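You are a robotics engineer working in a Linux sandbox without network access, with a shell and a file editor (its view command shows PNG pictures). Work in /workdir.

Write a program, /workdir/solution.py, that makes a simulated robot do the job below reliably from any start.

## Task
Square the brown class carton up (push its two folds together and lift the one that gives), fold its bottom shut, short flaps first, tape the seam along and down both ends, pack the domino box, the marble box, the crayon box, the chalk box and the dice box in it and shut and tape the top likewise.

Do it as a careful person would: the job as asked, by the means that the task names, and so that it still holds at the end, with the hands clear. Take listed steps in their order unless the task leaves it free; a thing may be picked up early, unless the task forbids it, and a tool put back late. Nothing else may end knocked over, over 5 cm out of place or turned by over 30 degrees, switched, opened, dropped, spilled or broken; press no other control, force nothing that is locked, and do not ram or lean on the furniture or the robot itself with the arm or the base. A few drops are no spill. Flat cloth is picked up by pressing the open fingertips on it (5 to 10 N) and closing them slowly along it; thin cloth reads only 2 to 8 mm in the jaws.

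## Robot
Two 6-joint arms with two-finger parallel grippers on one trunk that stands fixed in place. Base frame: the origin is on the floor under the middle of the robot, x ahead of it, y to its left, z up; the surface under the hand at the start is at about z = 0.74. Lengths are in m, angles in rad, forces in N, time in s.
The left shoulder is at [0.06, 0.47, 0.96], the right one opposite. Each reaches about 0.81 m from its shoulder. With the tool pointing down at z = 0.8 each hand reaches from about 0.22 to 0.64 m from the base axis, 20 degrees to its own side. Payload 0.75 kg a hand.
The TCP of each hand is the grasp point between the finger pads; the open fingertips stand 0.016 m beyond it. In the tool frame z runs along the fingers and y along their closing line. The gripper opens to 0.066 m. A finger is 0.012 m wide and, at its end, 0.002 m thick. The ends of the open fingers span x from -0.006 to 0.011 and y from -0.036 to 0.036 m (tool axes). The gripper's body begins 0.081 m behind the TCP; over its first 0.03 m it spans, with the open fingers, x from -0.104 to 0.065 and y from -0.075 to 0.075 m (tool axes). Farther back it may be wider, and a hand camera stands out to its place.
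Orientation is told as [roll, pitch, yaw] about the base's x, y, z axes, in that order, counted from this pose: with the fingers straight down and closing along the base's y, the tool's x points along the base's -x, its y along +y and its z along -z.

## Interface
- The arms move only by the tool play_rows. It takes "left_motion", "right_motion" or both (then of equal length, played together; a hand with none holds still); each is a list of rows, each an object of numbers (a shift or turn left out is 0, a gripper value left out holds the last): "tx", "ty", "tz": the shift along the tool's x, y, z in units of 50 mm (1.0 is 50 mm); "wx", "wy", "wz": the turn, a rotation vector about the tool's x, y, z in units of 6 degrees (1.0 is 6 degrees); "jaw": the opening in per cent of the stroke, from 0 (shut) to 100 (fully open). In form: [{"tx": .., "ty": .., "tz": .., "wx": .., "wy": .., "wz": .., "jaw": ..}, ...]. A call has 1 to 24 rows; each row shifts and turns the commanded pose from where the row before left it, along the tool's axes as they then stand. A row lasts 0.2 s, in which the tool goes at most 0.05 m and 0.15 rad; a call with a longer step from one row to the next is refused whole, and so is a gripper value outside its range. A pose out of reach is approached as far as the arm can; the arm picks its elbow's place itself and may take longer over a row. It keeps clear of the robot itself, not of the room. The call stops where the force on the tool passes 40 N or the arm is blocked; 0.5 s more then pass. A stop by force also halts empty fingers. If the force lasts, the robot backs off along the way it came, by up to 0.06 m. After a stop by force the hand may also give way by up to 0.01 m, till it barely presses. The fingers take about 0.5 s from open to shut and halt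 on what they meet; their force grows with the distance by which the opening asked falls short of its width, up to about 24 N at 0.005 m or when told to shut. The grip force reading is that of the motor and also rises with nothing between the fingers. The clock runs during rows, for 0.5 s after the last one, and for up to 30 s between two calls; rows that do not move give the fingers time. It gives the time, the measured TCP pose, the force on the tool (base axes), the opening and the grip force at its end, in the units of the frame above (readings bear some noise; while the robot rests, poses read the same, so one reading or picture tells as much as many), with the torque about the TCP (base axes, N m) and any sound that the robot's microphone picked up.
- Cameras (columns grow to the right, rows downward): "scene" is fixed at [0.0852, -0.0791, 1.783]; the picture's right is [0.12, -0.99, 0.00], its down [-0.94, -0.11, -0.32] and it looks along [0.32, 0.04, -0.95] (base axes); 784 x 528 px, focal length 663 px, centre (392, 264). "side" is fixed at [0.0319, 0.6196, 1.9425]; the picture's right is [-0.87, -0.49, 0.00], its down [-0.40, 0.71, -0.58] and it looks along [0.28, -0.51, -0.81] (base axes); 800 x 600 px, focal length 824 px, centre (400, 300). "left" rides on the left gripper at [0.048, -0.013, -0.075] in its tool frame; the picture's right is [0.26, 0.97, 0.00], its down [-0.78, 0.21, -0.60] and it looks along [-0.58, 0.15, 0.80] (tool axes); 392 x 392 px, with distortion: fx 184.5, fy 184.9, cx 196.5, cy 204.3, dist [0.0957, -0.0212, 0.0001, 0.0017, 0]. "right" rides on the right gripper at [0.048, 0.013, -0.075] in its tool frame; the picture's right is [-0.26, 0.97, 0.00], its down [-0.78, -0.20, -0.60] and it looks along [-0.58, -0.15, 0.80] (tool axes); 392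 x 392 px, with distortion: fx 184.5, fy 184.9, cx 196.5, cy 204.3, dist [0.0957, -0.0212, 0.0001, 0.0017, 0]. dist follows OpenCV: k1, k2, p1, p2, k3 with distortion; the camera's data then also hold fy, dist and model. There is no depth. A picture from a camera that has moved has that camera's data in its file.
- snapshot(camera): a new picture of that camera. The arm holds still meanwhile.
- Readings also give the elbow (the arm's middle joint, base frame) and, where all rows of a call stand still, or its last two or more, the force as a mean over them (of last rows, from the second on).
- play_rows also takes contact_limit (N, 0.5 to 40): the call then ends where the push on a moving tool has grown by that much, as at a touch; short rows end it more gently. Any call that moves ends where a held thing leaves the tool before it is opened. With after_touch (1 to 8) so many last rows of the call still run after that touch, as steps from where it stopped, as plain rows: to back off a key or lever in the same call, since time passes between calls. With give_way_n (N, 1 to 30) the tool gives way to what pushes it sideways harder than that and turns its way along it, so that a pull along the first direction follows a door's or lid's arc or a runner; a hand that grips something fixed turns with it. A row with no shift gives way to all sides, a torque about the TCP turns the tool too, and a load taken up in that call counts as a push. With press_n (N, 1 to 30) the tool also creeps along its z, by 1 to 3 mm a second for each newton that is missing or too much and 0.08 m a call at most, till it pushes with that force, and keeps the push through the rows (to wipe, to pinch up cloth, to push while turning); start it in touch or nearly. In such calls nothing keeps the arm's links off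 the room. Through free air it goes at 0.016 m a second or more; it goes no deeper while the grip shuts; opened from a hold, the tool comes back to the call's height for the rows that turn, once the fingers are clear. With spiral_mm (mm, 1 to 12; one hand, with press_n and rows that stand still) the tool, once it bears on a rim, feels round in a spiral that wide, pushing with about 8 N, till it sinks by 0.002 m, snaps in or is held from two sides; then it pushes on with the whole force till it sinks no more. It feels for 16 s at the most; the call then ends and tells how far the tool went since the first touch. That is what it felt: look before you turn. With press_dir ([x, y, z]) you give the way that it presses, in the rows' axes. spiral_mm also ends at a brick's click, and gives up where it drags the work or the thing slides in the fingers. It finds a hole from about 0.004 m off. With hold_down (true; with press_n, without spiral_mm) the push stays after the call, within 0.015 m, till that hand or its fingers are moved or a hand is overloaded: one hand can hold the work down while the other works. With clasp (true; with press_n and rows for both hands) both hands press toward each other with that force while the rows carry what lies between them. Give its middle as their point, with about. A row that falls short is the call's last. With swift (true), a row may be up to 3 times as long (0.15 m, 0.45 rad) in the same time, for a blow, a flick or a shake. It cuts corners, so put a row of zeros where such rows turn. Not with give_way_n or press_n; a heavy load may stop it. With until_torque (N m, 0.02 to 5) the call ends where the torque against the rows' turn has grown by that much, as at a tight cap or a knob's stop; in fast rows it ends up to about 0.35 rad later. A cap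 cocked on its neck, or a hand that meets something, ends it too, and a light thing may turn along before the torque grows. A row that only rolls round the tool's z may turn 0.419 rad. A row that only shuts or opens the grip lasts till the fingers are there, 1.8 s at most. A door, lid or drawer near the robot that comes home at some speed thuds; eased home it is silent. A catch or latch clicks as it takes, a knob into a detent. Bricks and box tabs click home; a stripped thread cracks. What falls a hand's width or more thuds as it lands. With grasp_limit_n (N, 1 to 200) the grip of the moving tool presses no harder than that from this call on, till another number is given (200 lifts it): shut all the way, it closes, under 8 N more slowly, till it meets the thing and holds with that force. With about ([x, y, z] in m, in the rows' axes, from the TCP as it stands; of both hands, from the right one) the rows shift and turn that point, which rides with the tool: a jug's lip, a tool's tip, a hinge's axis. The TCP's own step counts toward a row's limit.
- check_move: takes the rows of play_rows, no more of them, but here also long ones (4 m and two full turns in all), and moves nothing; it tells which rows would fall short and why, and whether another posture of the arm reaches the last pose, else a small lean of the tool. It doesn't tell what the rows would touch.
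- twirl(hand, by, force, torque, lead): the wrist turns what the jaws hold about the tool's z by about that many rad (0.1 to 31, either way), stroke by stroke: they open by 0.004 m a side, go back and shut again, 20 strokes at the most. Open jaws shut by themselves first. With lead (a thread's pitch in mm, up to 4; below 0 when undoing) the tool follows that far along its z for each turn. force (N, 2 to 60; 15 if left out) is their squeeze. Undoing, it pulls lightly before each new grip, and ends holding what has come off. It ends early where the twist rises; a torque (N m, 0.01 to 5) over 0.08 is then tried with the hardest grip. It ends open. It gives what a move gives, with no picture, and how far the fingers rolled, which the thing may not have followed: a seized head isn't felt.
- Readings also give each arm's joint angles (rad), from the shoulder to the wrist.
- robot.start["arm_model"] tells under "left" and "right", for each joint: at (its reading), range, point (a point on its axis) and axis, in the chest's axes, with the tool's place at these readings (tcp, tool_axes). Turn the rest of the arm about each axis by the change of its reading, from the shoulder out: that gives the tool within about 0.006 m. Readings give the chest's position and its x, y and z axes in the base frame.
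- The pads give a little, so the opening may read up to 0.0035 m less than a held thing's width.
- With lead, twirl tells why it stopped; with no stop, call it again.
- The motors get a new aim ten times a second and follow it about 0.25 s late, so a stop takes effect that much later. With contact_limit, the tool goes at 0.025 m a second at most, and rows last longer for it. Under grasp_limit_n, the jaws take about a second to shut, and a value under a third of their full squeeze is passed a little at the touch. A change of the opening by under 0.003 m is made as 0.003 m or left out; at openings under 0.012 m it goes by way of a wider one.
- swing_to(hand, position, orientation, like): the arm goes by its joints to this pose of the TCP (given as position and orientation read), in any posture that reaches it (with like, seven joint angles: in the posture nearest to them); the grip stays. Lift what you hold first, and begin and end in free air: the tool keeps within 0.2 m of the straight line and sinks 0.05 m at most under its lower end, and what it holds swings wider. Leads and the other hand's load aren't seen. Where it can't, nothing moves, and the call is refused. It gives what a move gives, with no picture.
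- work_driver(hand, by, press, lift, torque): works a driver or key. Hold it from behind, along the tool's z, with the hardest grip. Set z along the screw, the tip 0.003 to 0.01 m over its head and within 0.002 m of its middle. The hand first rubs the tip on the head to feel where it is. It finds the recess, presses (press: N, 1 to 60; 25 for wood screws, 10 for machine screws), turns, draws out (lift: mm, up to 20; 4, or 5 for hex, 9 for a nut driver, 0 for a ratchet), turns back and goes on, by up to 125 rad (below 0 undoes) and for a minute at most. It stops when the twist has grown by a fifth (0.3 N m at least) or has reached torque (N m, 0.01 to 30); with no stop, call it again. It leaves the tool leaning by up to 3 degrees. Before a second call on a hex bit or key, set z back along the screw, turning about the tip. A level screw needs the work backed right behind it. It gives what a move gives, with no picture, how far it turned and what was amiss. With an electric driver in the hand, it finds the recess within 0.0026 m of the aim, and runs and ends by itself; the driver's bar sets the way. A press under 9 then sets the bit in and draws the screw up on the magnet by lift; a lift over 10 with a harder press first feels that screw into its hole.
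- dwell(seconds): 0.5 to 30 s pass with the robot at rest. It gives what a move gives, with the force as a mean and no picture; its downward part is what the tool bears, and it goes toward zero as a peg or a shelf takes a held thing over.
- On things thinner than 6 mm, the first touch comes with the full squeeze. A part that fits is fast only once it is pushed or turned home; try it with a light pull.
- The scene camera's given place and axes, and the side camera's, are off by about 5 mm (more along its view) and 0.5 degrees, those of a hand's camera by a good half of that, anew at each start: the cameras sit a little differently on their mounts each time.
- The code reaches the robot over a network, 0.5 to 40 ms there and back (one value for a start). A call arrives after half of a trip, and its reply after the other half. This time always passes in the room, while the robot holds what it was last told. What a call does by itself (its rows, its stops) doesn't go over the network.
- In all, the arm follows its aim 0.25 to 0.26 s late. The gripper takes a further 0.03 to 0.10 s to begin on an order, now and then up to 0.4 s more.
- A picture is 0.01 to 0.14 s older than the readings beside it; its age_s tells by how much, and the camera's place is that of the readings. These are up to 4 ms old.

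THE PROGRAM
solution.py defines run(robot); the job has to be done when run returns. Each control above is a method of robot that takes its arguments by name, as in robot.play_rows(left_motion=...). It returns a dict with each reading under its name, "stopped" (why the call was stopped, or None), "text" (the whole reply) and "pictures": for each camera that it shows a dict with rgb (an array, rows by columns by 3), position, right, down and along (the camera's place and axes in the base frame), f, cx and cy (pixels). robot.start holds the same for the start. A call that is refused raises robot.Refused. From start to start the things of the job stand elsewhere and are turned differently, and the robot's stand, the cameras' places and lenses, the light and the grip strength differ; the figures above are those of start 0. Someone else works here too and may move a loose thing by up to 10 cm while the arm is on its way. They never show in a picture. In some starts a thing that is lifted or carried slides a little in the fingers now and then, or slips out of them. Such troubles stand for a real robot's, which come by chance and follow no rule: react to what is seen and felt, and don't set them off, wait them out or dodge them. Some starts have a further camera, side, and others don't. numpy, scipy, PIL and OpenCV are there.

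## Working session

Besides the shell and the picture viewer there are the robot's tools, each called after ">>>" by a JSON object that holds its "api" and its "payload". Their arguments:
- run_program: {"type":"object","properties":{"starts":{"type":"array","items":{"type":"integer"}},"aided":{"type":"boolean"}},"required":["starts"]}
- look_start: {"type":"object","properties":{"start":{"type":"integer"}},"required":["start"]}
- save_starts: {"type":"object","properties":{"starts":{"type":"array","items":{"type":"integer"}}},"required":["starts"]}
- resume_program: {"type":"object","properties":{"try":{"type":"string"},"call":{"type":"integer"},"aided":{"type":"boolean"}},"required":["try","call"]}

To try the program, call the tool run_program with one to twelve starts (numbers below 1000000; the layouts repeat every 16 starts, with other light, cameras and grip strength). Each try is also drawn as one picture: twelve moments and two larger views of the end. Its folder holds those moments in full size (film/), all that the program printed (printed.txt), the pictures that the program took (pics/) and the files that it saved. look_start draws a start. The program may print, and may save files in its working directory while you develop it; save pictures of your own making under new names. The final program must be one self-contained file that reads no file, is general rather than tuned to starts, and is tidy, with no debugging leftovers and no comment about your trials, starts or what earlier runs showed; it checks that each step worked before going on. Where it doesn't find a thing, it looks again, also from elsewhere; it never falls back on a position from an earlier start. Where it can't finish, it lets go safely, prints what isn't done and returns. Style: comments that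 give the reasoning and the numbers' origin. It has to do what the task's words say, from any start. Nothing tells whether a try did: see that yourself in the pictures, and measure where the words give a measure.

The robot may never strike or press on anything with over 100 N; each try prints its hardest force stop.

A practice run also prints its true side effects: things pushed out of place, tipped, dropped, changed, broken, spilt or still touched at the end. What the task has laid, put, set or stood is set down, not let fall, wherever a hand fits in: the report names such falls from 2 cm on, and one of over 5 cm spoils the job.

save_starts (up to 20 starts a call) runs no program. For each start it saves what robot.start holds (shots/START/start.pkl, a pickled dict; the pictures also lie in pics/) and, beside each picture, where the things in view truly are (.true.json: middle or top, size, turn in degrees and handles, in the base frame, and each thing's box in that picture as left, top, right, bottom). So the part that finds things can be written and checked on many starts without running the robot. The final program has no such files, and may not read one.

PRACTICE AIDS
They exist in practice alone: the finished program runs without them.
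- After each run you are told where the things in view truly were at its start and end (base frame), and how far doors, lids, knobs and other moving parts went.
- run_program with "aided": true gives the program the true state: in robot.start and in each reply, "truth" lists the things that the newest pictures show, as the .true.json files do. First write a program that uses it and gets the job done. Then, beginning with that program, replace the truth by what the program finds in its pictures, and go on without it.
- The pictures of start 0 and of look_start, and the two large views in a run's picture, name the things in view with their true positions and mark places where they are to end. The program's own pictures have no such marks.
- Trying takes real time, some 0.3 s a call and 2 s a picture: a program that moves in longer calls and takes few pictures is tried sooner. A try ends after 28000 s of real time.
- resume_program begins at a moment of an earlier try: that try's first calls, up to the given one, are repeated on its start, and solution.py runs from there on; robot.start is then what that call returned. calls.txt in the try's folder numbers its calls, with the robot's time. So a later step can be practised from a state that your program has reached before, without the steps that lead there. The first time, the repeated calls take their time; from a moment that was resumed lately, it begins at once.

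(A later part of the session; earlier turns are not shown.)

```bash
cd /workdir; wc src/*.py; cat src/00_head.py src/10_arms.py
```

```text
    10     47    334 src/00_head.py
   345   2079  15879 src/10_arms.py
   202   1276   9023 src/20_things.py
   168   1311   8571 src/30_poses.py
   398   2832  23263 src/32_eyes.py
   173   1218   9412 src/35_tape.py
   820   4659  44692 src/40_job.py
  2116  13422 111174 total
"""Square up a carton, shut and tape its bottom, pack five boxes in it, and shut and tape its top."""
import itertools
from dataclasses import dataclass, field, replace
from functools import cached_property, partial

import cv2
import numpy as np
from scipy.optimize import least_squares
from scipy.spatial.transform import Rotation

# ---------------------------------------------------------------- geometry
# Lengths are in m and angles in degrees, except for joints (rad). A pose is (TCP, tool axes as columns).
X, Y, Z = np.eye(3)
HANDS = ('left', 'right')
TABLE = 0.74
TIP = 0.016          # the fingertips stand this far beyond the TCP
STROKE = 0.066       # the widest opening


class Snag(Exception):
    """A step cannot be planned or did not go as planned."""


def sin(deg):
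    return np.sin(np.radians(deg))


def cos(deg):
    return np.cos(np.radians(deg))


def unit(v):
    return np.asarray(v, float) / np.linalg.norm(v)


def way(deg):
    """The level direction at this bearing from the base's x."""
    return np.array([cos(deg), sin(deg), 0.0])


def bearing(v):
    return np.degrees(np.arctan2(v[1], v[0]))


def level(v):
    return np.array([v[0], v[1], 0.0])


def near_angle(deg, ref, period=360):
    return ref + (deg - ref + period / 2) % period - period / 2


def turn(axis, deg):
    k = np.cross(np.eye(3), unit(axis))
    return np.eye(3) + sin(deg) * k + (1 - cos(deg)) * k @ k


CUBE = np.array(list(itertools.product((-0.5, 0.5), repeat=3)))
CIRCLE = np.array([way(deg) for deg in range(0, 360, 30)])


def cuboid(middle, yaw, size):
    return middle + (CUBE * size) @ turn(Z, yaw).T


def lean(toward, deg):
    """The tool's z when the hand's body leans this way from upright."""
    return -Z * cos(deg) - unit(toward) * sin(deg)


def frame(z, x):
    """Tool axes with this z, and x (the hand camera's side) as near to the given way as can be."""
    z = unit(z)
    x = unit(x - z * (z @ x))
    return np.column_stack([x, np.cross(z, x), z])


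def tip_at(point, axes, side=0.0):
    """The pose that puts a fingertip, `side` from the middle along the tool's y, at this point."""
    return point - axes[:, 2] * TIP - axes[:, 1] * side, axes


def shifted(pose, by):
    return pose[0] + by, pose[1]


def backed(pose, by):
    return shifted(pose, -by * pose[1][:, 2])


def between(a, b, part):
    twist = Rotation.from_matrix(a[1].T @ b[1]).as_rotvec()
    return a[0] + (b[0] - a[0]) * part, a[1] @ Rotation.from_rotvec(twist * part).as_matrix()


def rows_needed(a, b, step):
    """A row turns by 4 rad for each metre of its step, and stays under the robot's limit of 0.15 rad."""
    angle = np.arccos(np.clip((np.trace(a[1].T @ b[1]) - 1) / 2, -1, 1))
    return int(max(1, np.ceil(np.linalg.norm(b[0] - a[0]) / step), np.ceil(angle / np.clip(4 * step, 0.05, 0.14))))


# ---------------------------------------------------------------- the arm's kinematics
# Link lengths and joint ranges as robot.start["arm_model"] gives them; the third of the seven joints is fixed.
SHOULDER = {'left': np.array([0.06, 0.47, 0.96]), 'right': np.array([0.06, -0.47, 0.96])}
MIRROR = {'left': -1.0, 'right': 1.0}
ELBOW = np.array([0.06, 0.0, 0.3])
UPPER_ARM, FOREARM, WRIST_TO_TCP = np.linalg.norm(ELBOW), 0.3, 0.2
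ELBOW_SET = np.arctan2(ELBOW[0], ELBOW[2])
JOINT_LOW = np.array([-3.054, -1.815, 0.035, -3.054, -1.8326, -3.054])
JOINT_HIGH = np.array([3.054, 1.2217, 3.1067, 3.054, 2.199, 3.054])
TOOL_IN_WRIST = np.array([[0, 0, 1.0], [0, 1, 0], [-1, 0, 0]])
TOOL_DOWN = np.diag([-1.0, 1, -1])


def spin(axis, rad):
    c, s, i, j = np.cos(rad), np.sin(rad), (axis + 1) % 3, (axis + 2) % 3
    m = np.eye(3)
    m[i, i], m[i, j], m[j, i], m[j, j] = c, -s, s, c
    return m


def forward(hand, q):
    s = MIRROR[hand]
    upper = spin(2, s * q[0]) @ spin(1, q[1])
    fore = upper @ spin(1, q[2] - np.pi / 2)
    axes = fore @ spin(0, s * q[3]) @ spin(1, q[4]) @ spin(0, s * q[5]) @ TOOL_IN_WRIST
    return SHOULDER[hand] + upper @ ELBOW + fore[:, 0] * FOREARM + axes[:, 2] * WRIST_TO_TCP, axes


def inverse(hand, pose, near=None):
    """The joints for a pose, whatever their ranges, or None. The wrist can take a pose in two ways: the one nearer
    to `near` is given, or else the usual one, unless the wrist is nearly straight and would be wound up twice."""
    s, d = MIRROR[hand], pose[0] - pose[1][:, 2] * WRIST_TO_TCP - SHOULDER[hand]
    far = np.linalg.norm(d)
    if not 0.05 < far < UPPER_ARM + FOREARM - 0.001:
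        return None
    yaw = np.arctan2(d[1], d[0])
    pitch = np.arctan2(np.hypot(d[0], d[1]), d[2]) - ELBOW_SET - np.arccos(
        (UPPER_ARM ** 2 + far ** 2 - FOREARM ** 2) / (2 * UPPER_ARM * far))
    bend = np.pi + ELBOW_SET - np.arccos((UPPER_ARM ** 2 + FOREARM ** 2 - far ** 2) / (2 * UPPER_ARM * FOREARM))
    m = (spin(2, yaw) @ spin(1, pitch + bend - np.pi / 2)).T @ pose[1] @ TOOL_IN_WRIST.T
    both = [np.array([s * yaw, pitch, bend, s * np.arctan2(k * m[1, 0], -k * m[2, 0]),
                      k * np.arccos(np.clip(m[0, 0], -1, 1)), s * np.arctan2(k * m[0, 1], k * m[0, 2])]) for k in (1, -1)]
    if near is None:
        return both[bool(both[0][4] < 0.8 and abs(both[0][3]) + abs(both[0][5]) > 4.4)]
    return min((near_angle(q, near, 2 * np.pi) for q in both), key=lambda q: np.abs(q - near).sum())


def reach(hand, poses, least_bend=0.25):
    """The room (m) that is left to the arm along these poses: to full stretch, to being folded up against its own
    shoulder, to the joints' ends and to a straight wrist (0.1 rad counts as 0.02 m). Below zero, it cannot do them."""
    room, q = 1.0, None
    for pose in poses:
        far = np.linalg.norm(pose[0] - pose[1][:, 2] * WRIST_TO_TCP - SHOULDER[hand])
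        room = min(room, 0.602 - far, far - 0.145)
        q = inverse(hand, pose, q)
        if q is not None:
            room = min(room, 0.2 * min((q - JOINT_LOW).min(), (JOINT_HIGH - q).min(), abs(q[4]) - least_bend))
    return room


def hand_points(pose, opening):
    """Points on the hull of the gripper: fingers, rail, both cameras and wrist housing (sizes from its data sheet)."""
    w, rail = opening / 2, 0.075
    finger = [(x * back / 0.08, w + 0.002 + 0.45 * back, TIP - back) for back in (0, 0.015, 0.03, 0.045, 0.06, 0.08) for x in (-0.018, 0.018)]
    half = finger + [(0.025, rail, -0.083), (-0.025, rail, -0.083), (0.025, rail, -0.11), (-0.025, rail, -0.11),
                     (0.062, 0.02, -0.072), (0.062, 0.02, -0.11), (-0.06, 0.022, -0.085), (-0.104, 0.022, -0.088),
                     (-0.104, 0.022, -0.125), (0.03, 0.03, -0.16), (-0.03, 0.03, -0.16), (0.03, 0.03, -0.22), (-0.03, 0.03, -0.22)]
    return pose[0] + np.vstack([half, np.multiply(half, (1, -1, 1))]) @ pose[1].T


class Arms:
    """Moves the two arms. The joints are soft, so each hand has an aim (where the tool is to be) and a bias
    (how far beyond the aim the motors are sent), which grows with what the readings show to be missing.
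    All poses are true ones, in which the joints' offsets are allowed for, except for what is read and sent."""

    def __init__(self, robot):
        self.robot, self.reply, self.sounds = robot, robot.start, []
        self.sent, self.aim, self.bias = {}, {}, {}
        self.jaw = {hand: 100 for hand in HANDS}
        self.offsets = {hand: np.zeros(6) for hand in HANDS}
        for hand in HANDS:
            self.sent[hand] = self.read_pose(hand)
            self.yield_up(hand)

    def read_pose(self, hand):
        axes = Rotation.from_euler('xyz', self.reply[hand + '_orientation']).as_matrix() @ TOOL_DOWN
        return np.array(self.reply[hand + '_position']), axes

    def joints(self, hand):
        return np.array(self.reply[hand + '_joint angles'])[[0, 1, 3, 4, 5, 6]] + self.offsets[hand]

    def pose(self, hand):
        return forward(hand, self.joints(hand))

    def force(self, hand):
        return np.array(self.reply[hand + '_contact_force'])

    def width(self, hand):
        return self.reply[hand + '_grip_width']

    def missing(self, hand):
        return self.aim[hand][0] - self.pose(hand)[0]

    def call(self, name, **arguments):
        try:
            reply = getattr(self.robot, name)(**arguments)
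        except self.robot.Refused as refusal:
            raise Snag(str(refusal)) from refusal
        if 'left_position' in reply:
            self.reply = reply
        for line in reply['text'].splitlines():
            if line.startswith('heard:'):
                self.sounds += [word.strip() for word in line[len('heard:'):].split(',')]
        return reply

    def wait(self, seconds):
        self.call('dwell', seconds=seconds)

    def yield_up(self, hand):
        """Aim at where the tool is: the next move takes the load off it."""
        self.aim[hand], self.bias[hand] = self.pose(hand), (np.zeros(3), np.eye(3))

    def command(self, hand, pose):
        """What to send for the pose with the bias on it, or with as much of the bias as the arm can reach."""
        shift, twist = self.bias[hand]
        full = pose[0] + shift, twist @ pose[1]
        for part in (1, 0.75, 0.5, 0.25, 0):
            joints = inverse(hand, between(pose, full, part))
            if joints is not None:
                return forward(hand, joints - self.offsets[hand])
        raise Snag(f'the {hand} arm does not reach {pose[0].round(2)}')

    def follow(self, paths, jaws=None, step=0.03, **options):
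        """Take each hand through its poses (the same number for both), in straight lines of `step` a row."""
        rows, last = {hand: [] for hand in paths}, dict(self.sent)
        for poses in zip(*paths.values()):
            goals = {hand: self.command(hand, pose) for hand, pose in zip(paths, poses)}
            count = max(rows_needed(last[hand], goal, step) for hand, goal in goals.items())
            for hand, goal in goals.items():
                rows[hand] += [between(last[hand], goal, (i + 1) / count) for i in range(count)]
                last[hand] = goal
        for first in range(0, len(next(iter(rows.values()))), 24):
            self.play({hand: rows[hand][first:first + 24] for hand in paths}, jaws or {}, options)
        for hand in paths:
            self.aim[hand] = paths[hand][-1]

    def play(self, rows, jaws, options):
        motions, ends = {}, {}
        for hand, poses in rows.items():
            motion = motions[hand + '_motion'] = []
            for (p0, r0), (p1, r1) in zip([self.sent[hand]] + poses, poses):
                twist = Rotation.from_matrix(r0.T @ r1).as_rotvec(degrees=True) / 6
                motion.append(dict(zip(('tx', 'ty', 'tz', 'wx', 'wy', 'wz'), map(float, [*r0.T @ (p1 - p0) / 0.05, *twist]))))
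            if hand in jaws:
                motion[0]['jaw'] = self.jaw[hand] = float(jaws[hand])
            ends[hand] = poses[-1]
        reply = self.call('play_rows', **motions, **options)
        self.sent.update(ends)
        short = [hand for hand in rows if hand + ' hand out of reach' in reply['text']]
        if reply['stopped'] or short:
            # The robot then counts on from where the tool is; after a stop by force it does so for both hands.
            for hand in HANDS if 'force' in (reply['stopped'] or '') else short or rows:
                self.sent[hand] = self.read_pose(hand)
                self.yield_up(hand)
            raise Snag(reply['stopped'] or f'the {short[0]} arm fell short of its pose')

    def go(self, hand, pose, jaw=None, **options):
        self.follow({hand: [pose]}, None if jaw is None else {hand: jaw}, **options)

    def shift(self, hand, by, **options):
        self.go(hand, shifted(self.aim[hand], by), **options)

    def grip(self, jaws):
        self.follow({hand: [self.aim[hand]] for hand in jaws}, jaws)

    def let_go(self, jaws):
        """Take the load off first, or the hands would spring away as the fingers open."""
        for hand in jaws:
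            self.yield_up(hand)
        self.follow({hand: [self.aim[hand]] for hand in jaws}, step=0.01)
        self.grip(jaws)

    def correct(self, hand, free=None, gain=0.8, limit=0.045):
        """Add what is missing to the bias, but not along `free`, the way in which the hand bears on something."""
        shift, twist = self.bias[hand]
        error = self.missing(hand)
        if free is not None:
            error = error - free * (free @ error)
        shift = shift + gain * error
        off = Rotation.from_matrix(self.aim[hand][1] @ self.pose(hand)[1].T).as_rotvec()
        twist = (Rotation.from_rotvec(gain * off) * Rotation.from_matrix(twist)).as_rotvec()
        self.bias[hand] = (shift * min(1, limit / (np.linalg.norm(shift) + 1e-9)),
                           Rotation.from_rotvec(twist * min(1, 0.12 / (np.linalg.norm(twist) + 1e-9))).as_matrix())
        return np.linalg.norm(error)

    def settle(self, *hands, tolerance=0.003, rounds=4, free=None, limit=0.045):
        """Creep onto the aim. Returns how far the worse hand still is from it."""
        for done in range(rounds + 1):
            before = dict(self.bias)
            error = max([self.correct(hand, free, limit=limit) for hand in hands])
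            if error < tolerance or done == rounds:
                self.bias = before
                return error
            self.follow({hand: [self.aim[hand]] for hand in hands}, step=0.01)

    def track(self, poses_at, values, pieces=1, step=0.012, free=None, limit=0.045):
        """Follow {hand: pose} = poses_at(value) through the values under load, correcting after each piece."""
        for piece in np.array_split(np.asarray(values, float), pieces):
            poses = [poses_at(value) for value in piece]
            self.follow({hand: [p[hand] for p in poses] for hand in poses[0]}, step=step)
            for hand in poses[0]:
                self.correct(hand, free, limit=limit)

    def press(self, hand, newtons, limit=0.055):
        """Send the hand on downward until it reads this force; a stretched arm gives about 2 mm a newton."""
        for _ in range(7):
            lack = newtons - self.force(hand)[2]
            shift, twist = self.bias[hand]
            if self.missing(hand)[2] > 0.015:
                raise Snag(f'there is nothing under the {hand} hand to press on')
            if lack < 1 or shift[2] <= -limit:
                return
            self.bias[hand] = shift - Z * min(0.0018 * lack, 0.012), twist
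            self.go(hand, self.aim[hand], step=0.006)

    def touch_down(self, *hands):
        """Sink onto what is just below. Friction in the joints is steady on the way, so a rise in force is the touch."""
        self.follow({hand: [shifted(self.aim[hand], -0.006 * Z)] for hand in hands}, step=0.006)
        free = {hand: self.force(hand)[2] for hand in hands}
        for _ in range(12):
            sinking = [hand for hand in hands if self.force(hand)[2] - free[hand] < 3]
            if not sinking:
                return
            self.follow({hand: [shifted(self.aim[hand], -0.003 * Z)] for hand in sinking})
        raise Snag('nothing was felt under the hand')

    def travel(self, goals, jaws=None, step=0.045):
        """Through free air, joint by joint (which keeps to the joints' ranges), never below the straight line."""
        paths = {}
        for hand, goal in goals.items():
            self.bias[hand] = np.zeros(3), np.eye(3)
            start, end = inverse(hand, self.sent[hand], self.joints(hand)), inverse(hand, goal)
            if end is None:
                raise Snag(f'the {hand} arm does not reach {goal[0].round(2)}')
            paths[hand] = (self.joints(hand) if start is None else start + self.offsets[hand]), end
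        count = int(np.ceil(max(np.abs(b - a).max() for a, b in paths.values()) / 0.11)) + 1
        for hand, (start, end) in paths.items():
            paths[hand] = []
            for part in np.arange(1, count + 1) / count:
                pose = forward(hand, start + (end - start) * part)
                raised = shifted(pose, Z * max(0, between(forward(hand, start), goals[hand], part)[0][2] - pose[0][2]))
                paths[hand].append(raised if reach(hand, [raised]) > 0 else pose)
        self.follow(paths, jaws, step)
        self.aim.update(goals)
```

```bash
cd /workdir; cat src/20_things.py src/30_poses.py
```

```text
# ---------------------------------------------------------------- the things of the job
# The carton, between the middles of its walls; its flaps are a little shorter than half its width.
LENGTH, WIDTH, WALL, FLAP = 0.243, 0.174, 0.101, 0.083
RIM_ON_FLAPS = TABLE + FLAP + WALL + 0.003     # height of the upper hinges while it stands on its lower flaps
RIM_ON_BOTTOM = TABLE + WALL + 0.005           # and while it stands on its shut bottom
FLOOR = TABLE + 0.009                         # the shut bottom is two layers of card
ENDS, SIDES = ('left', 'right'), ('near', 'far')
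# What shows of it as it lies flat (the short flaps, the long flaps, the walls): from and to along it, half depth, height at left.
FLAT_FACES = (-0.118, 0.051, 0.135, 0.008), (0.051, 0.289, 0.1375, 0.014), (-0.1215, 0.293, 0.05, 0.009)
BOXES = {'domino': (0.115, 0.05, 0.036), 'marble': (0.075, 0.054, 0.038), 'crayon': (0.095, 0.055, 0.028),
         'chalk': (0.088, 0.052, 0.026), 'dice': (0.07, 0.044, 0.032)}
BOARD = (0.24, 0.26, 0.009)


@dataclass
class Block:
    """Something that stands on the table; `top` is the middle of its top face."""
    top: np.ndarray
    yaw: float
    length: float
    width: float
    height: float = 0.0

    def shape(self):
        return [cuboid(self.top - Z * self.height / 2, self.yaw, (self.length, self.width, self.height))]

    def footprint(self):
        return outline(self.shape()[0][[0, 2, 6, 4]], 5)

    def distance(self, points):
        local = (points - self.top) @ turn(Z, self.yaw)
        out = np.column_stack([np.abs(local[:, :2]) - (self.length / 2, self.width / 2), local[:, 2]])
        return (np.linalg.norm(np.maximum(out, 0), axis=1) + np.minimum(out.max(axis=1), 0)).min()


# The work stays between the deck that the arms stand on and the distance at which they no longer reach the table.
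BOUNDS = {'deck': Block(np.array([0.0, 0.0, 0.835]), 0, 0.4, 2), 'beyond': Block(np.array([0.84, 0.0, 1.1]), 0, 0.4, 2)}


def outline(corners, count=10):
    """Points along the edges of a polygon."""
    corners = np.asarray(corners)
    return np.concatenate(np.linspace(corners, np.roll(corners, 1, axis=0), count, endpoint=False))


@dataclass
class Blank:
    """The carton as it lies: flat, or opened to a tube by `corner`. `middle` is the middle of the long wall on
    the table, u runs along that wall to the right fold, and `ahead` from the bottom flaps to the top flaps."""
    middle: np.ndarray
    yaw: float
    corner: float = 0.0

    @property
    def u(self):
        return way(self.yaw)

    @property
    def ahead(self):
        return way(self.yaw + 90)

    def at(self, u, ahead=0.0, z=0.0):
        return self.middle + u * self.u + ahead * self.ahead + Z * (TABLE + z)

    def footprint(self):
        left, right, deep = -LENGTH / 2, LENGTH / 2 + WIDTH, WALL / 2 + FLAP
        return outline([self.at(left, -deep), self.at(right, -deep), self.at(right, deep), self.at(left, deep)], 16)

    def shape(self):
        if self.corner == 0:
            return [np.array([self.at(u, side * deep, z) for u, z in ((left, low), (right, 0.014)) for side in (-1, 1)])
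                    for left, right, deep, low in FLAT_FACES]
        return [np.array([self.at(end * LENGTH / 2 + up * cos(self.corner), side * (WALL / 2 + FLAP + 0.002), 0.003 + up * sin(self.corner))
                          for end in (-1, 1) for up in (0, WIDTH) for side in (-1, 1)])]


@dataclass
class Carton:
    """The carton as it stands. u runs from its left end to its right end, n from its near side to its far side.
    `flaps` holds how far each upper flap leans in from upright."""
    middle: np.ndarray
    yaw: float
    rim: float
    corner: float = 90.0
    flaps: dict = field(default_factory=lambda: dict.fromkeys(ENDS + SIDES, 0.0))

    @property
    def u(self):
        return way(self.yaw)

    @property
    def n(self):
        return way(self.yaw + 90)

    def at(self, u, n=0.0, z=0.0):
        return self.middle + u * self.u + n * self.n + Z * (self.rim + z)

    def hinge(self, wall):
        """The middle of a flap's hinge, the way out of the carton there and the hinge's direction."""
        across, sign = way(self.yaw + self.corner), 1 if wall in ('right', 'far') else -1
        if wall in ENDS:      # the short flaps hang a card's thickness lower, to go under the long ones
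            return self.at(sign * LENGTH / 2, z=-0.004), sign * np.cross(across, Z), across
        return self.at(0) + sign * WIDTH / 2 * across, sign * self.n, self.u

    def on_flap(self, wall, angle, radius, along=0.0, off=0.0):
        """A point of a flap bent in by `angle`, lifted off its outer face by `off`."""
        hinge, out, axis = self.hinge(wall)
        return hinge + along * axis + radius * (Z * cos(angle) - out * sin(angle)) + off * (out * cos(angle) + Z * sin(angle))

    def corners(self):
        across = WIDTH / 2 * way(self.yaw + self.corner)
        return np.array([self.at(u * LENGTH / 2) + n * across for u, n in ((-1, -1), (1, -1), (1, 1), (-1, 1))])

    def edge(self, wall, radius):
        """The line across an upper flap at this distance from its hinge."""
        half = (WIDTH if wall in ENDS else LENGTH) / 2 - 0.003
        return self.on_flap(wall, self.flaps[wall], radius) + np.outer((-half, half), self.hinge(wall)[2])

    def shape(self):
        """Each wall down to the table, the upper flaps, and the bottom once that is shut."""
        upper = self.corners()
        lower = upper + Z * (TABLE - self.rim)
        walls = [np.array([upper[i], upper[i - 1], lower[i], lower[i - 1]]) for i in range(4)]
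        flaps = [np.vstack([self.edge(wall, 0), self.edge(wall, FLAP)]) for wall in self.flaps]
        return walls + flaps + [lower] * (self.rim < RIM_ON_FLAPS - 0.04)

    def pose(self):
        return self.at(0, z=-WALL / 2), turn(Z, self.yaw)

    def edge_toward(self, direction, height):
        """The upright edge that lies most nearly this way, in the axes of the pose."""
        local = direction @ turn(Z, self.yaw)
        return np.array([np.copysign(LENGTH / 2, local[0]), np.copysign(WIDTH / 2, local[1]), height])

    def footprint(self):
        return outline(self.corners() + Z * (TABLE - self.rim))

    def block(self):
        """The room that it takes with its flaps up and spread."""
        return Block(self.at(0, z=FLAP), self.yaw, LENGTH + 0.02, WIDTH + 0.05)

    def holds(self, place):
        return all(np.abs((place - self.middle) @ turn(Z, self.yaw))[:2] < (LENGTH / 2, WIDTH / 2))

    def toward(self, goal, part):
        def mix(a, b):
            return a + part * (b - a)
        return Carton(mix(self.middle, goal.middle), mix(self.yaw, goal.yaw), mix(self.rim, goal.rim),
                      mix(self.corner, goal.corner), {wall: mix(self.flaps[wall], goal.flaps[wall]) for wall in goal.flaps})

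    def nearby(self, reach=0.06, swing=20):
        """This carton at places around its own, the nearest first."""
        shifts, turns = np.arange(-reach, reach + 0.001, 0.01), np.arange(-swing, swing + 1, 5)
        grid = sorted(itertools.product(shifts, shifts, turns), key=lambda g: np.hypot(g[0], g[1]) + abs(g[2]) / 500)
        return (replace(self, middle=self.middle + (x, y, 0), yaw=self.yaw + yaw) for x, y, yaw in grid)


def half_turned(carton):
    """The same shut carton with its ends' names swapped."""
    return replace(carton, yaw=carton.yaw - 180)


# The tape gun in its own axes (along the handle to the head, to the reel's side, across), from its roller's middle.
GUN_HANDLE, GUN_REEL = np.array([-0.235, 0.034, 0.0]), np.array([-0.106, 0.058, 0.0])
GUN_THICK, REEL_RADIUS, ROLLER_RADIUS = 0.058, 0.053, 0.013
# The hand takes the handle close behind the reel, leaning back so that its body clears the reel.
GUN_GRIP, GUN_GRIP_AXES = GUN_HANDLE + (0.038, 0.0, -0.01), frame(lean(-X, 46), X)


@dataclass
class Gun:
    """The tape gun as it lies on its side."""
    handle: np.ndarray
    yaw: float

    def pose(self):
        return self.handle - turn(Z, self.yaw) @ GUN_HANDLE, turn(Z, self.yaw)

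    def shape(self):
        """Its blue parts: the handle and the reel's hub."""
        roller, axes = self.pose()
        hub = roller + axes @ GUN_REEL + Z * 0.027
        return [cuboid(self.handle + 0.005 * axes[:, 0], self.yaw, (0.13, 0.022, 0.028)), hub + 0.037 * CIRCLE]

    def blocks(self):
        roller, axes = self.pose()
        top = Z * GUN_THICK / 2
        return {'gun': Block(roller + axes @ (-0.145, 0.02, 0) + top, self.yaw, 0.31, 0.05, GUN_THICK),
                'reel': Block(roller + axes @ GUN_REEL + top, self.yaw, 2 * REEL_RADIUS, 2 * REEL_RADIUS, GUN_THICK)}


def holding(gun_pose):
    """The pose of the hand that holds the gun in this pose."""
    return gun_pose[0] + gun_pose[1] @ GUN_GRIP, gun_pose[1] @ GUN_GRIP_AXES


def held(hand_pose):
    """The pose of the gun that the hand holds in this pose."""
    axes = hand_pose[1] @ GUN_GRIP_AXES.T
    return hand_pose[0] - axes @ GUN_GRIP, axes


# ---------------------------------------------------------------- where the hands go
PARKED = {'left': (np.array([0.22, 0.55, 1.12]), TOOL_DOWN), 'right': (np.array([0.22, -0.62, 1.12]), TOOL_DOWN)}
ROOM = 0.025         # room that is enough, in reach and around things: more than the arms' and cameras' errors
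FINGER = STROKE / 2


def roomiest(options, room, what, enough=ROOM, least=0.0):
    """The first option that leaves enough room, or else the one that leaves most."""
    best, most = None, least
    for option in options:
        found = room(option, most)
        if found >= enough:
            return option
        if found > most:
            best, most = option, found
    if best is None:
        raise Snag(f'there is no room to {what}')
    return best


def least_of(rooms, floor):
    """The least of some rooms, which are worked out only while the result can still beat `floor`."""
    least = np.inf
    for room in rooms:
        least = min(least, room)
        if least <= floor:
            break
    return least


def stop_pose(blank, ahead, corner=0):
    """Shut fingers on the table at the left fold. As the wall there rises they climb it and then lean back, so
    that the hand clears both the wall and the goods behind it."""
    z = 0.055 * np.clip((corner - 30) / 35, 0, 1)
    point = blank.at(-LENGTH / 2 - 0.012 + z * cos(corner) / sin(max(corner, 30)), ahead, z)
    return tip_at(point, frame(lean(-blank.u, max(20, corner - 52)), -blank.ahead))


def lifter_pose(blank, corner, radius=WIDTH):
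    """Open fingers side by side at the right fold, which rises on an arc as the carton opens to `corner`."""
    point = blank.at(LENGTH / 2 + radius * cos(corner) + 0.018, z=radius * sin(corner))
    return tip_at(point, frame(lean(blank.u, 15), blank.u))


def pinch_pose(carton, side, along, tilt, angle):
    """Fingers astride a long flap that stands at `angle`, the hand tilted in its plane toward the right end."""
    point = carton.on_flap(side, angle, FLAP - 0.02, along)
    up = unit(point - carton.on_flap(side, angle, 0, along))
    return point, frame(-up * cos(tilt) - carton.u * sin(tilt), -carton.u)


def haul_poses(carton):
    """Each hand holds a long flap toward its own shoulder. The left one has to lean, and stays 2 cm over the short flap."""
    return {'left': pinch_pose(carton, 'far', -0.06, -42, carton.flaps['far']),
            'right': pinch_pose(carton, 'near', 0.085, 5, carton.flaps['near'])}


def end_pusher_pose(carton, end, angle):
    """The fingertips of the hand of that end behind its short flap."""
    body = lean(-carton.u, 40) if end == 'left' else lean(carton.u, 5)
    return tip_at(carton.on_flap(end, angle, 0.062, off=0.007), frame(body, -carton.u))


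def span_pose(carton, z):
    """Open fingers that hold both short flaps down, leaning out of the way of the far flap and the left hand."""
    axes = frame(-Z - 0.4 * carton.u + 0.18 * carton.n, -carton.n)
    return tip_at(carton.at(-0.052, -0.012, z), axes, FINGER * np.sign(axes[:, 1] @ -carton.u))


def folder_pose(carton, angle):
    """The left hand's hold on the far flap, tilted so far that the hand passes the left end as it folds the flap."""
    return pinch_pose(carton, 'far', -0.095, -67, angle)


def side_pusher_pose(carton, angle):
    """One open finger behind the near flap; the other passes over it and comes down on the far flap."""
    axes = turn(carton.u, 25 * np.clip(1 - angle / 85, 0, 1)) @ frame(lean(carton.u, 10), -carton.u)
    # While the flap is upright the push is level and tends to shove the carton, so it acts near the free edge.
    radius = np.interp(angle, (0, 35, 85), (0.066, 0.074, WIDTH / 2 - FINGER + 0.002))
    return tip_at(carton.on_flap('near', angle, radius, 0.015, 0.004), axes, FINGER * np.sign(axes[:, 1] @ -carton.n))


def straddle_pose(carton):
    """One finger on each long flap, with the seam between them, at the left end and leaning away from the gun."""
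    return tip_at(carton.at(-0.09, z=0.001), frame(lean(-carton.u, 45), -carton.u))


def anchor_pose(carton, angle):
    """Shut fingers on the far flap, leaning away from the seam so that the other hand passes."""
    out = unit(carton.n - 0.7 * carton.u)
    return tip_at(carton.on_flap('far', angle, 0.056, -0.05, 0.001), frame(lean(out, 48), carton.n))


def end_viewing_pose(carton, skew):
    """Upright beyond the right end, with the camera, which looks in between the fingers, on the outside."""
    return carton.at(LENGTH / 2 + 0.08, z=0.07), frame(-Z, way(carton.yaw + skew))


def box_grip(box, toward, pitch, camera, tilt=0):
    """Fingers across a box, their tips 19 mm under its top. The hand leans by `pitch` toward one end (1 or -1),
    which leaves the box level, and by `tilt` to the side. `camera` is 1 with the camera toward that end, or else -1."""
    along = toward * way(box.yaw)
    return tip_at(box.top - 0.019 * Z, turn(along, tilt) @ frame(lean(along, pitch), camera * along))


# Toward which end and which side of the carton each box goes. Boxes of like height lie side by side, so that the
# finger between them clears the first one's edge. There is no room left on the floor for the dice box.
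SLOTS = {'domino': (-1, -1), 'marble': (-1, 1), 'crayon': (1, 1), 'chalk': (1, -1), 'dice': (1, 1)}
ALOFT = 0.15            # a box that is carried so high passes over the others even when it swings and the arm sags
PACKING_PITCH = 16      # the hand leans away from the carton's end by this, for its camera to pass the short flap


def slot(carton, name):
    """A box in its place in the carton: 12 mm from the end wall, or on the crayon box."""
    (end, side), (length, width, height) = SLOTS[name], BOXES[name]
    u, n, floor = LENGTH / 2 - 0.014 - length / 2, 0.018 + width / 2, FLOOR
    if name == 'dice':
        u, n, floor = 0.052, 0.018 + BOXES['crayon'][1] / 2, FLOOR + BOXES['crayon'][2]
    return Block(carton.at(end * u, side * n, floor + height - carton.rim), carton.yaw, length, width, height)


def stowing(carton, name):
    """The hand's way from above the flaps to a box's place. Its fingers widen to 0.15 m, so that it can be upright only
    in the middle of the carton: as it sinks and moves out to the wall, it rolls about the box's inner lower edge."""
    (end, side), box = SLOTS[name], slot(carton, name)
    point, axes = box_grip(box, -end, PACKING_PITCH, -1)
    edge, poses = box.top - box.height * Z - side * box.width / 2 * carton.n, []
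    for height, tilt, inward in (0.215, 2, 1), (0.11, 4, 0.8), (0.07, 12, 0.4), (0.045, 18, 0.12), (0, 21, 0):
        roll = turn(carton.u, side * tilt * (0.75 if name == 'dice' else 1))
        away = inward * (0.3 * level(carton.middle - box.top) + 0.7 * (carton.middle - box.top) @ carton.n * carton.n)
        poses.append((edge + roll @ (point - edge) + away + Z * max(0, FLOOR + height - edge[2], 0.4 * height), roll @ axes))
    return poses


@dataclass
class Clasp:
    """Open fingers round an upright edge of the carton, which centres itself between them; on a flat wall they would
    slip. `edge` is the place held, in the carton's own axes. The hand's body stands up from the level by `pitch`, with
    the camera above (1) or below (-1), and turns toward its own shoulder by up to `give`."""
    hand: str
    edge: np.ndarray
    pitch: float
    camera: int
    give: float = 0.0

    @property
    def out(self):
        return unit(level(self.edge))

    def pose(self, box, squeeze):
        middle, axes = box
        split = unit(np.sign(level(self.edge)))
        skew = np.clip(0.4 * near_angle(bearing(SHOULDER[self.hand] - middle - axes @ self.edge) - bearing(axes @ split), 0), -self.give, self.give)
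        out = turn(Z, skew) @ split
        # As the carton rolls over, the pitch goes through zero, so that the hand's body is the upper part again.
        side, pitch = turn(out, -skew) @ Z, self.pitch * axes[2, 2]
        # The fingertips span a right angle, so their middle is half the opening from the edge (less their own width).
        tips = self.edge - turn(Z, -skew) @ split * (FINGER - 0.006) - self.out * squeeze
        point, tool = tip_at(tips, frame(-out * cos(pitch) - side * sin(pitch), self.camera * side))
        return middle + axes @ point, axes @ tool


def gun_pose(carton, place, tilt):
    """The gun upright with its roller at place = (u, n, z), the handle raised by `tilt` from the left end."""
    along = carton.u * cos(tilt) - Z * sin(tilt)
    return carton.at(*place), np.column_stack([along, np.cross(-carton.n, along), -carton.n])
```

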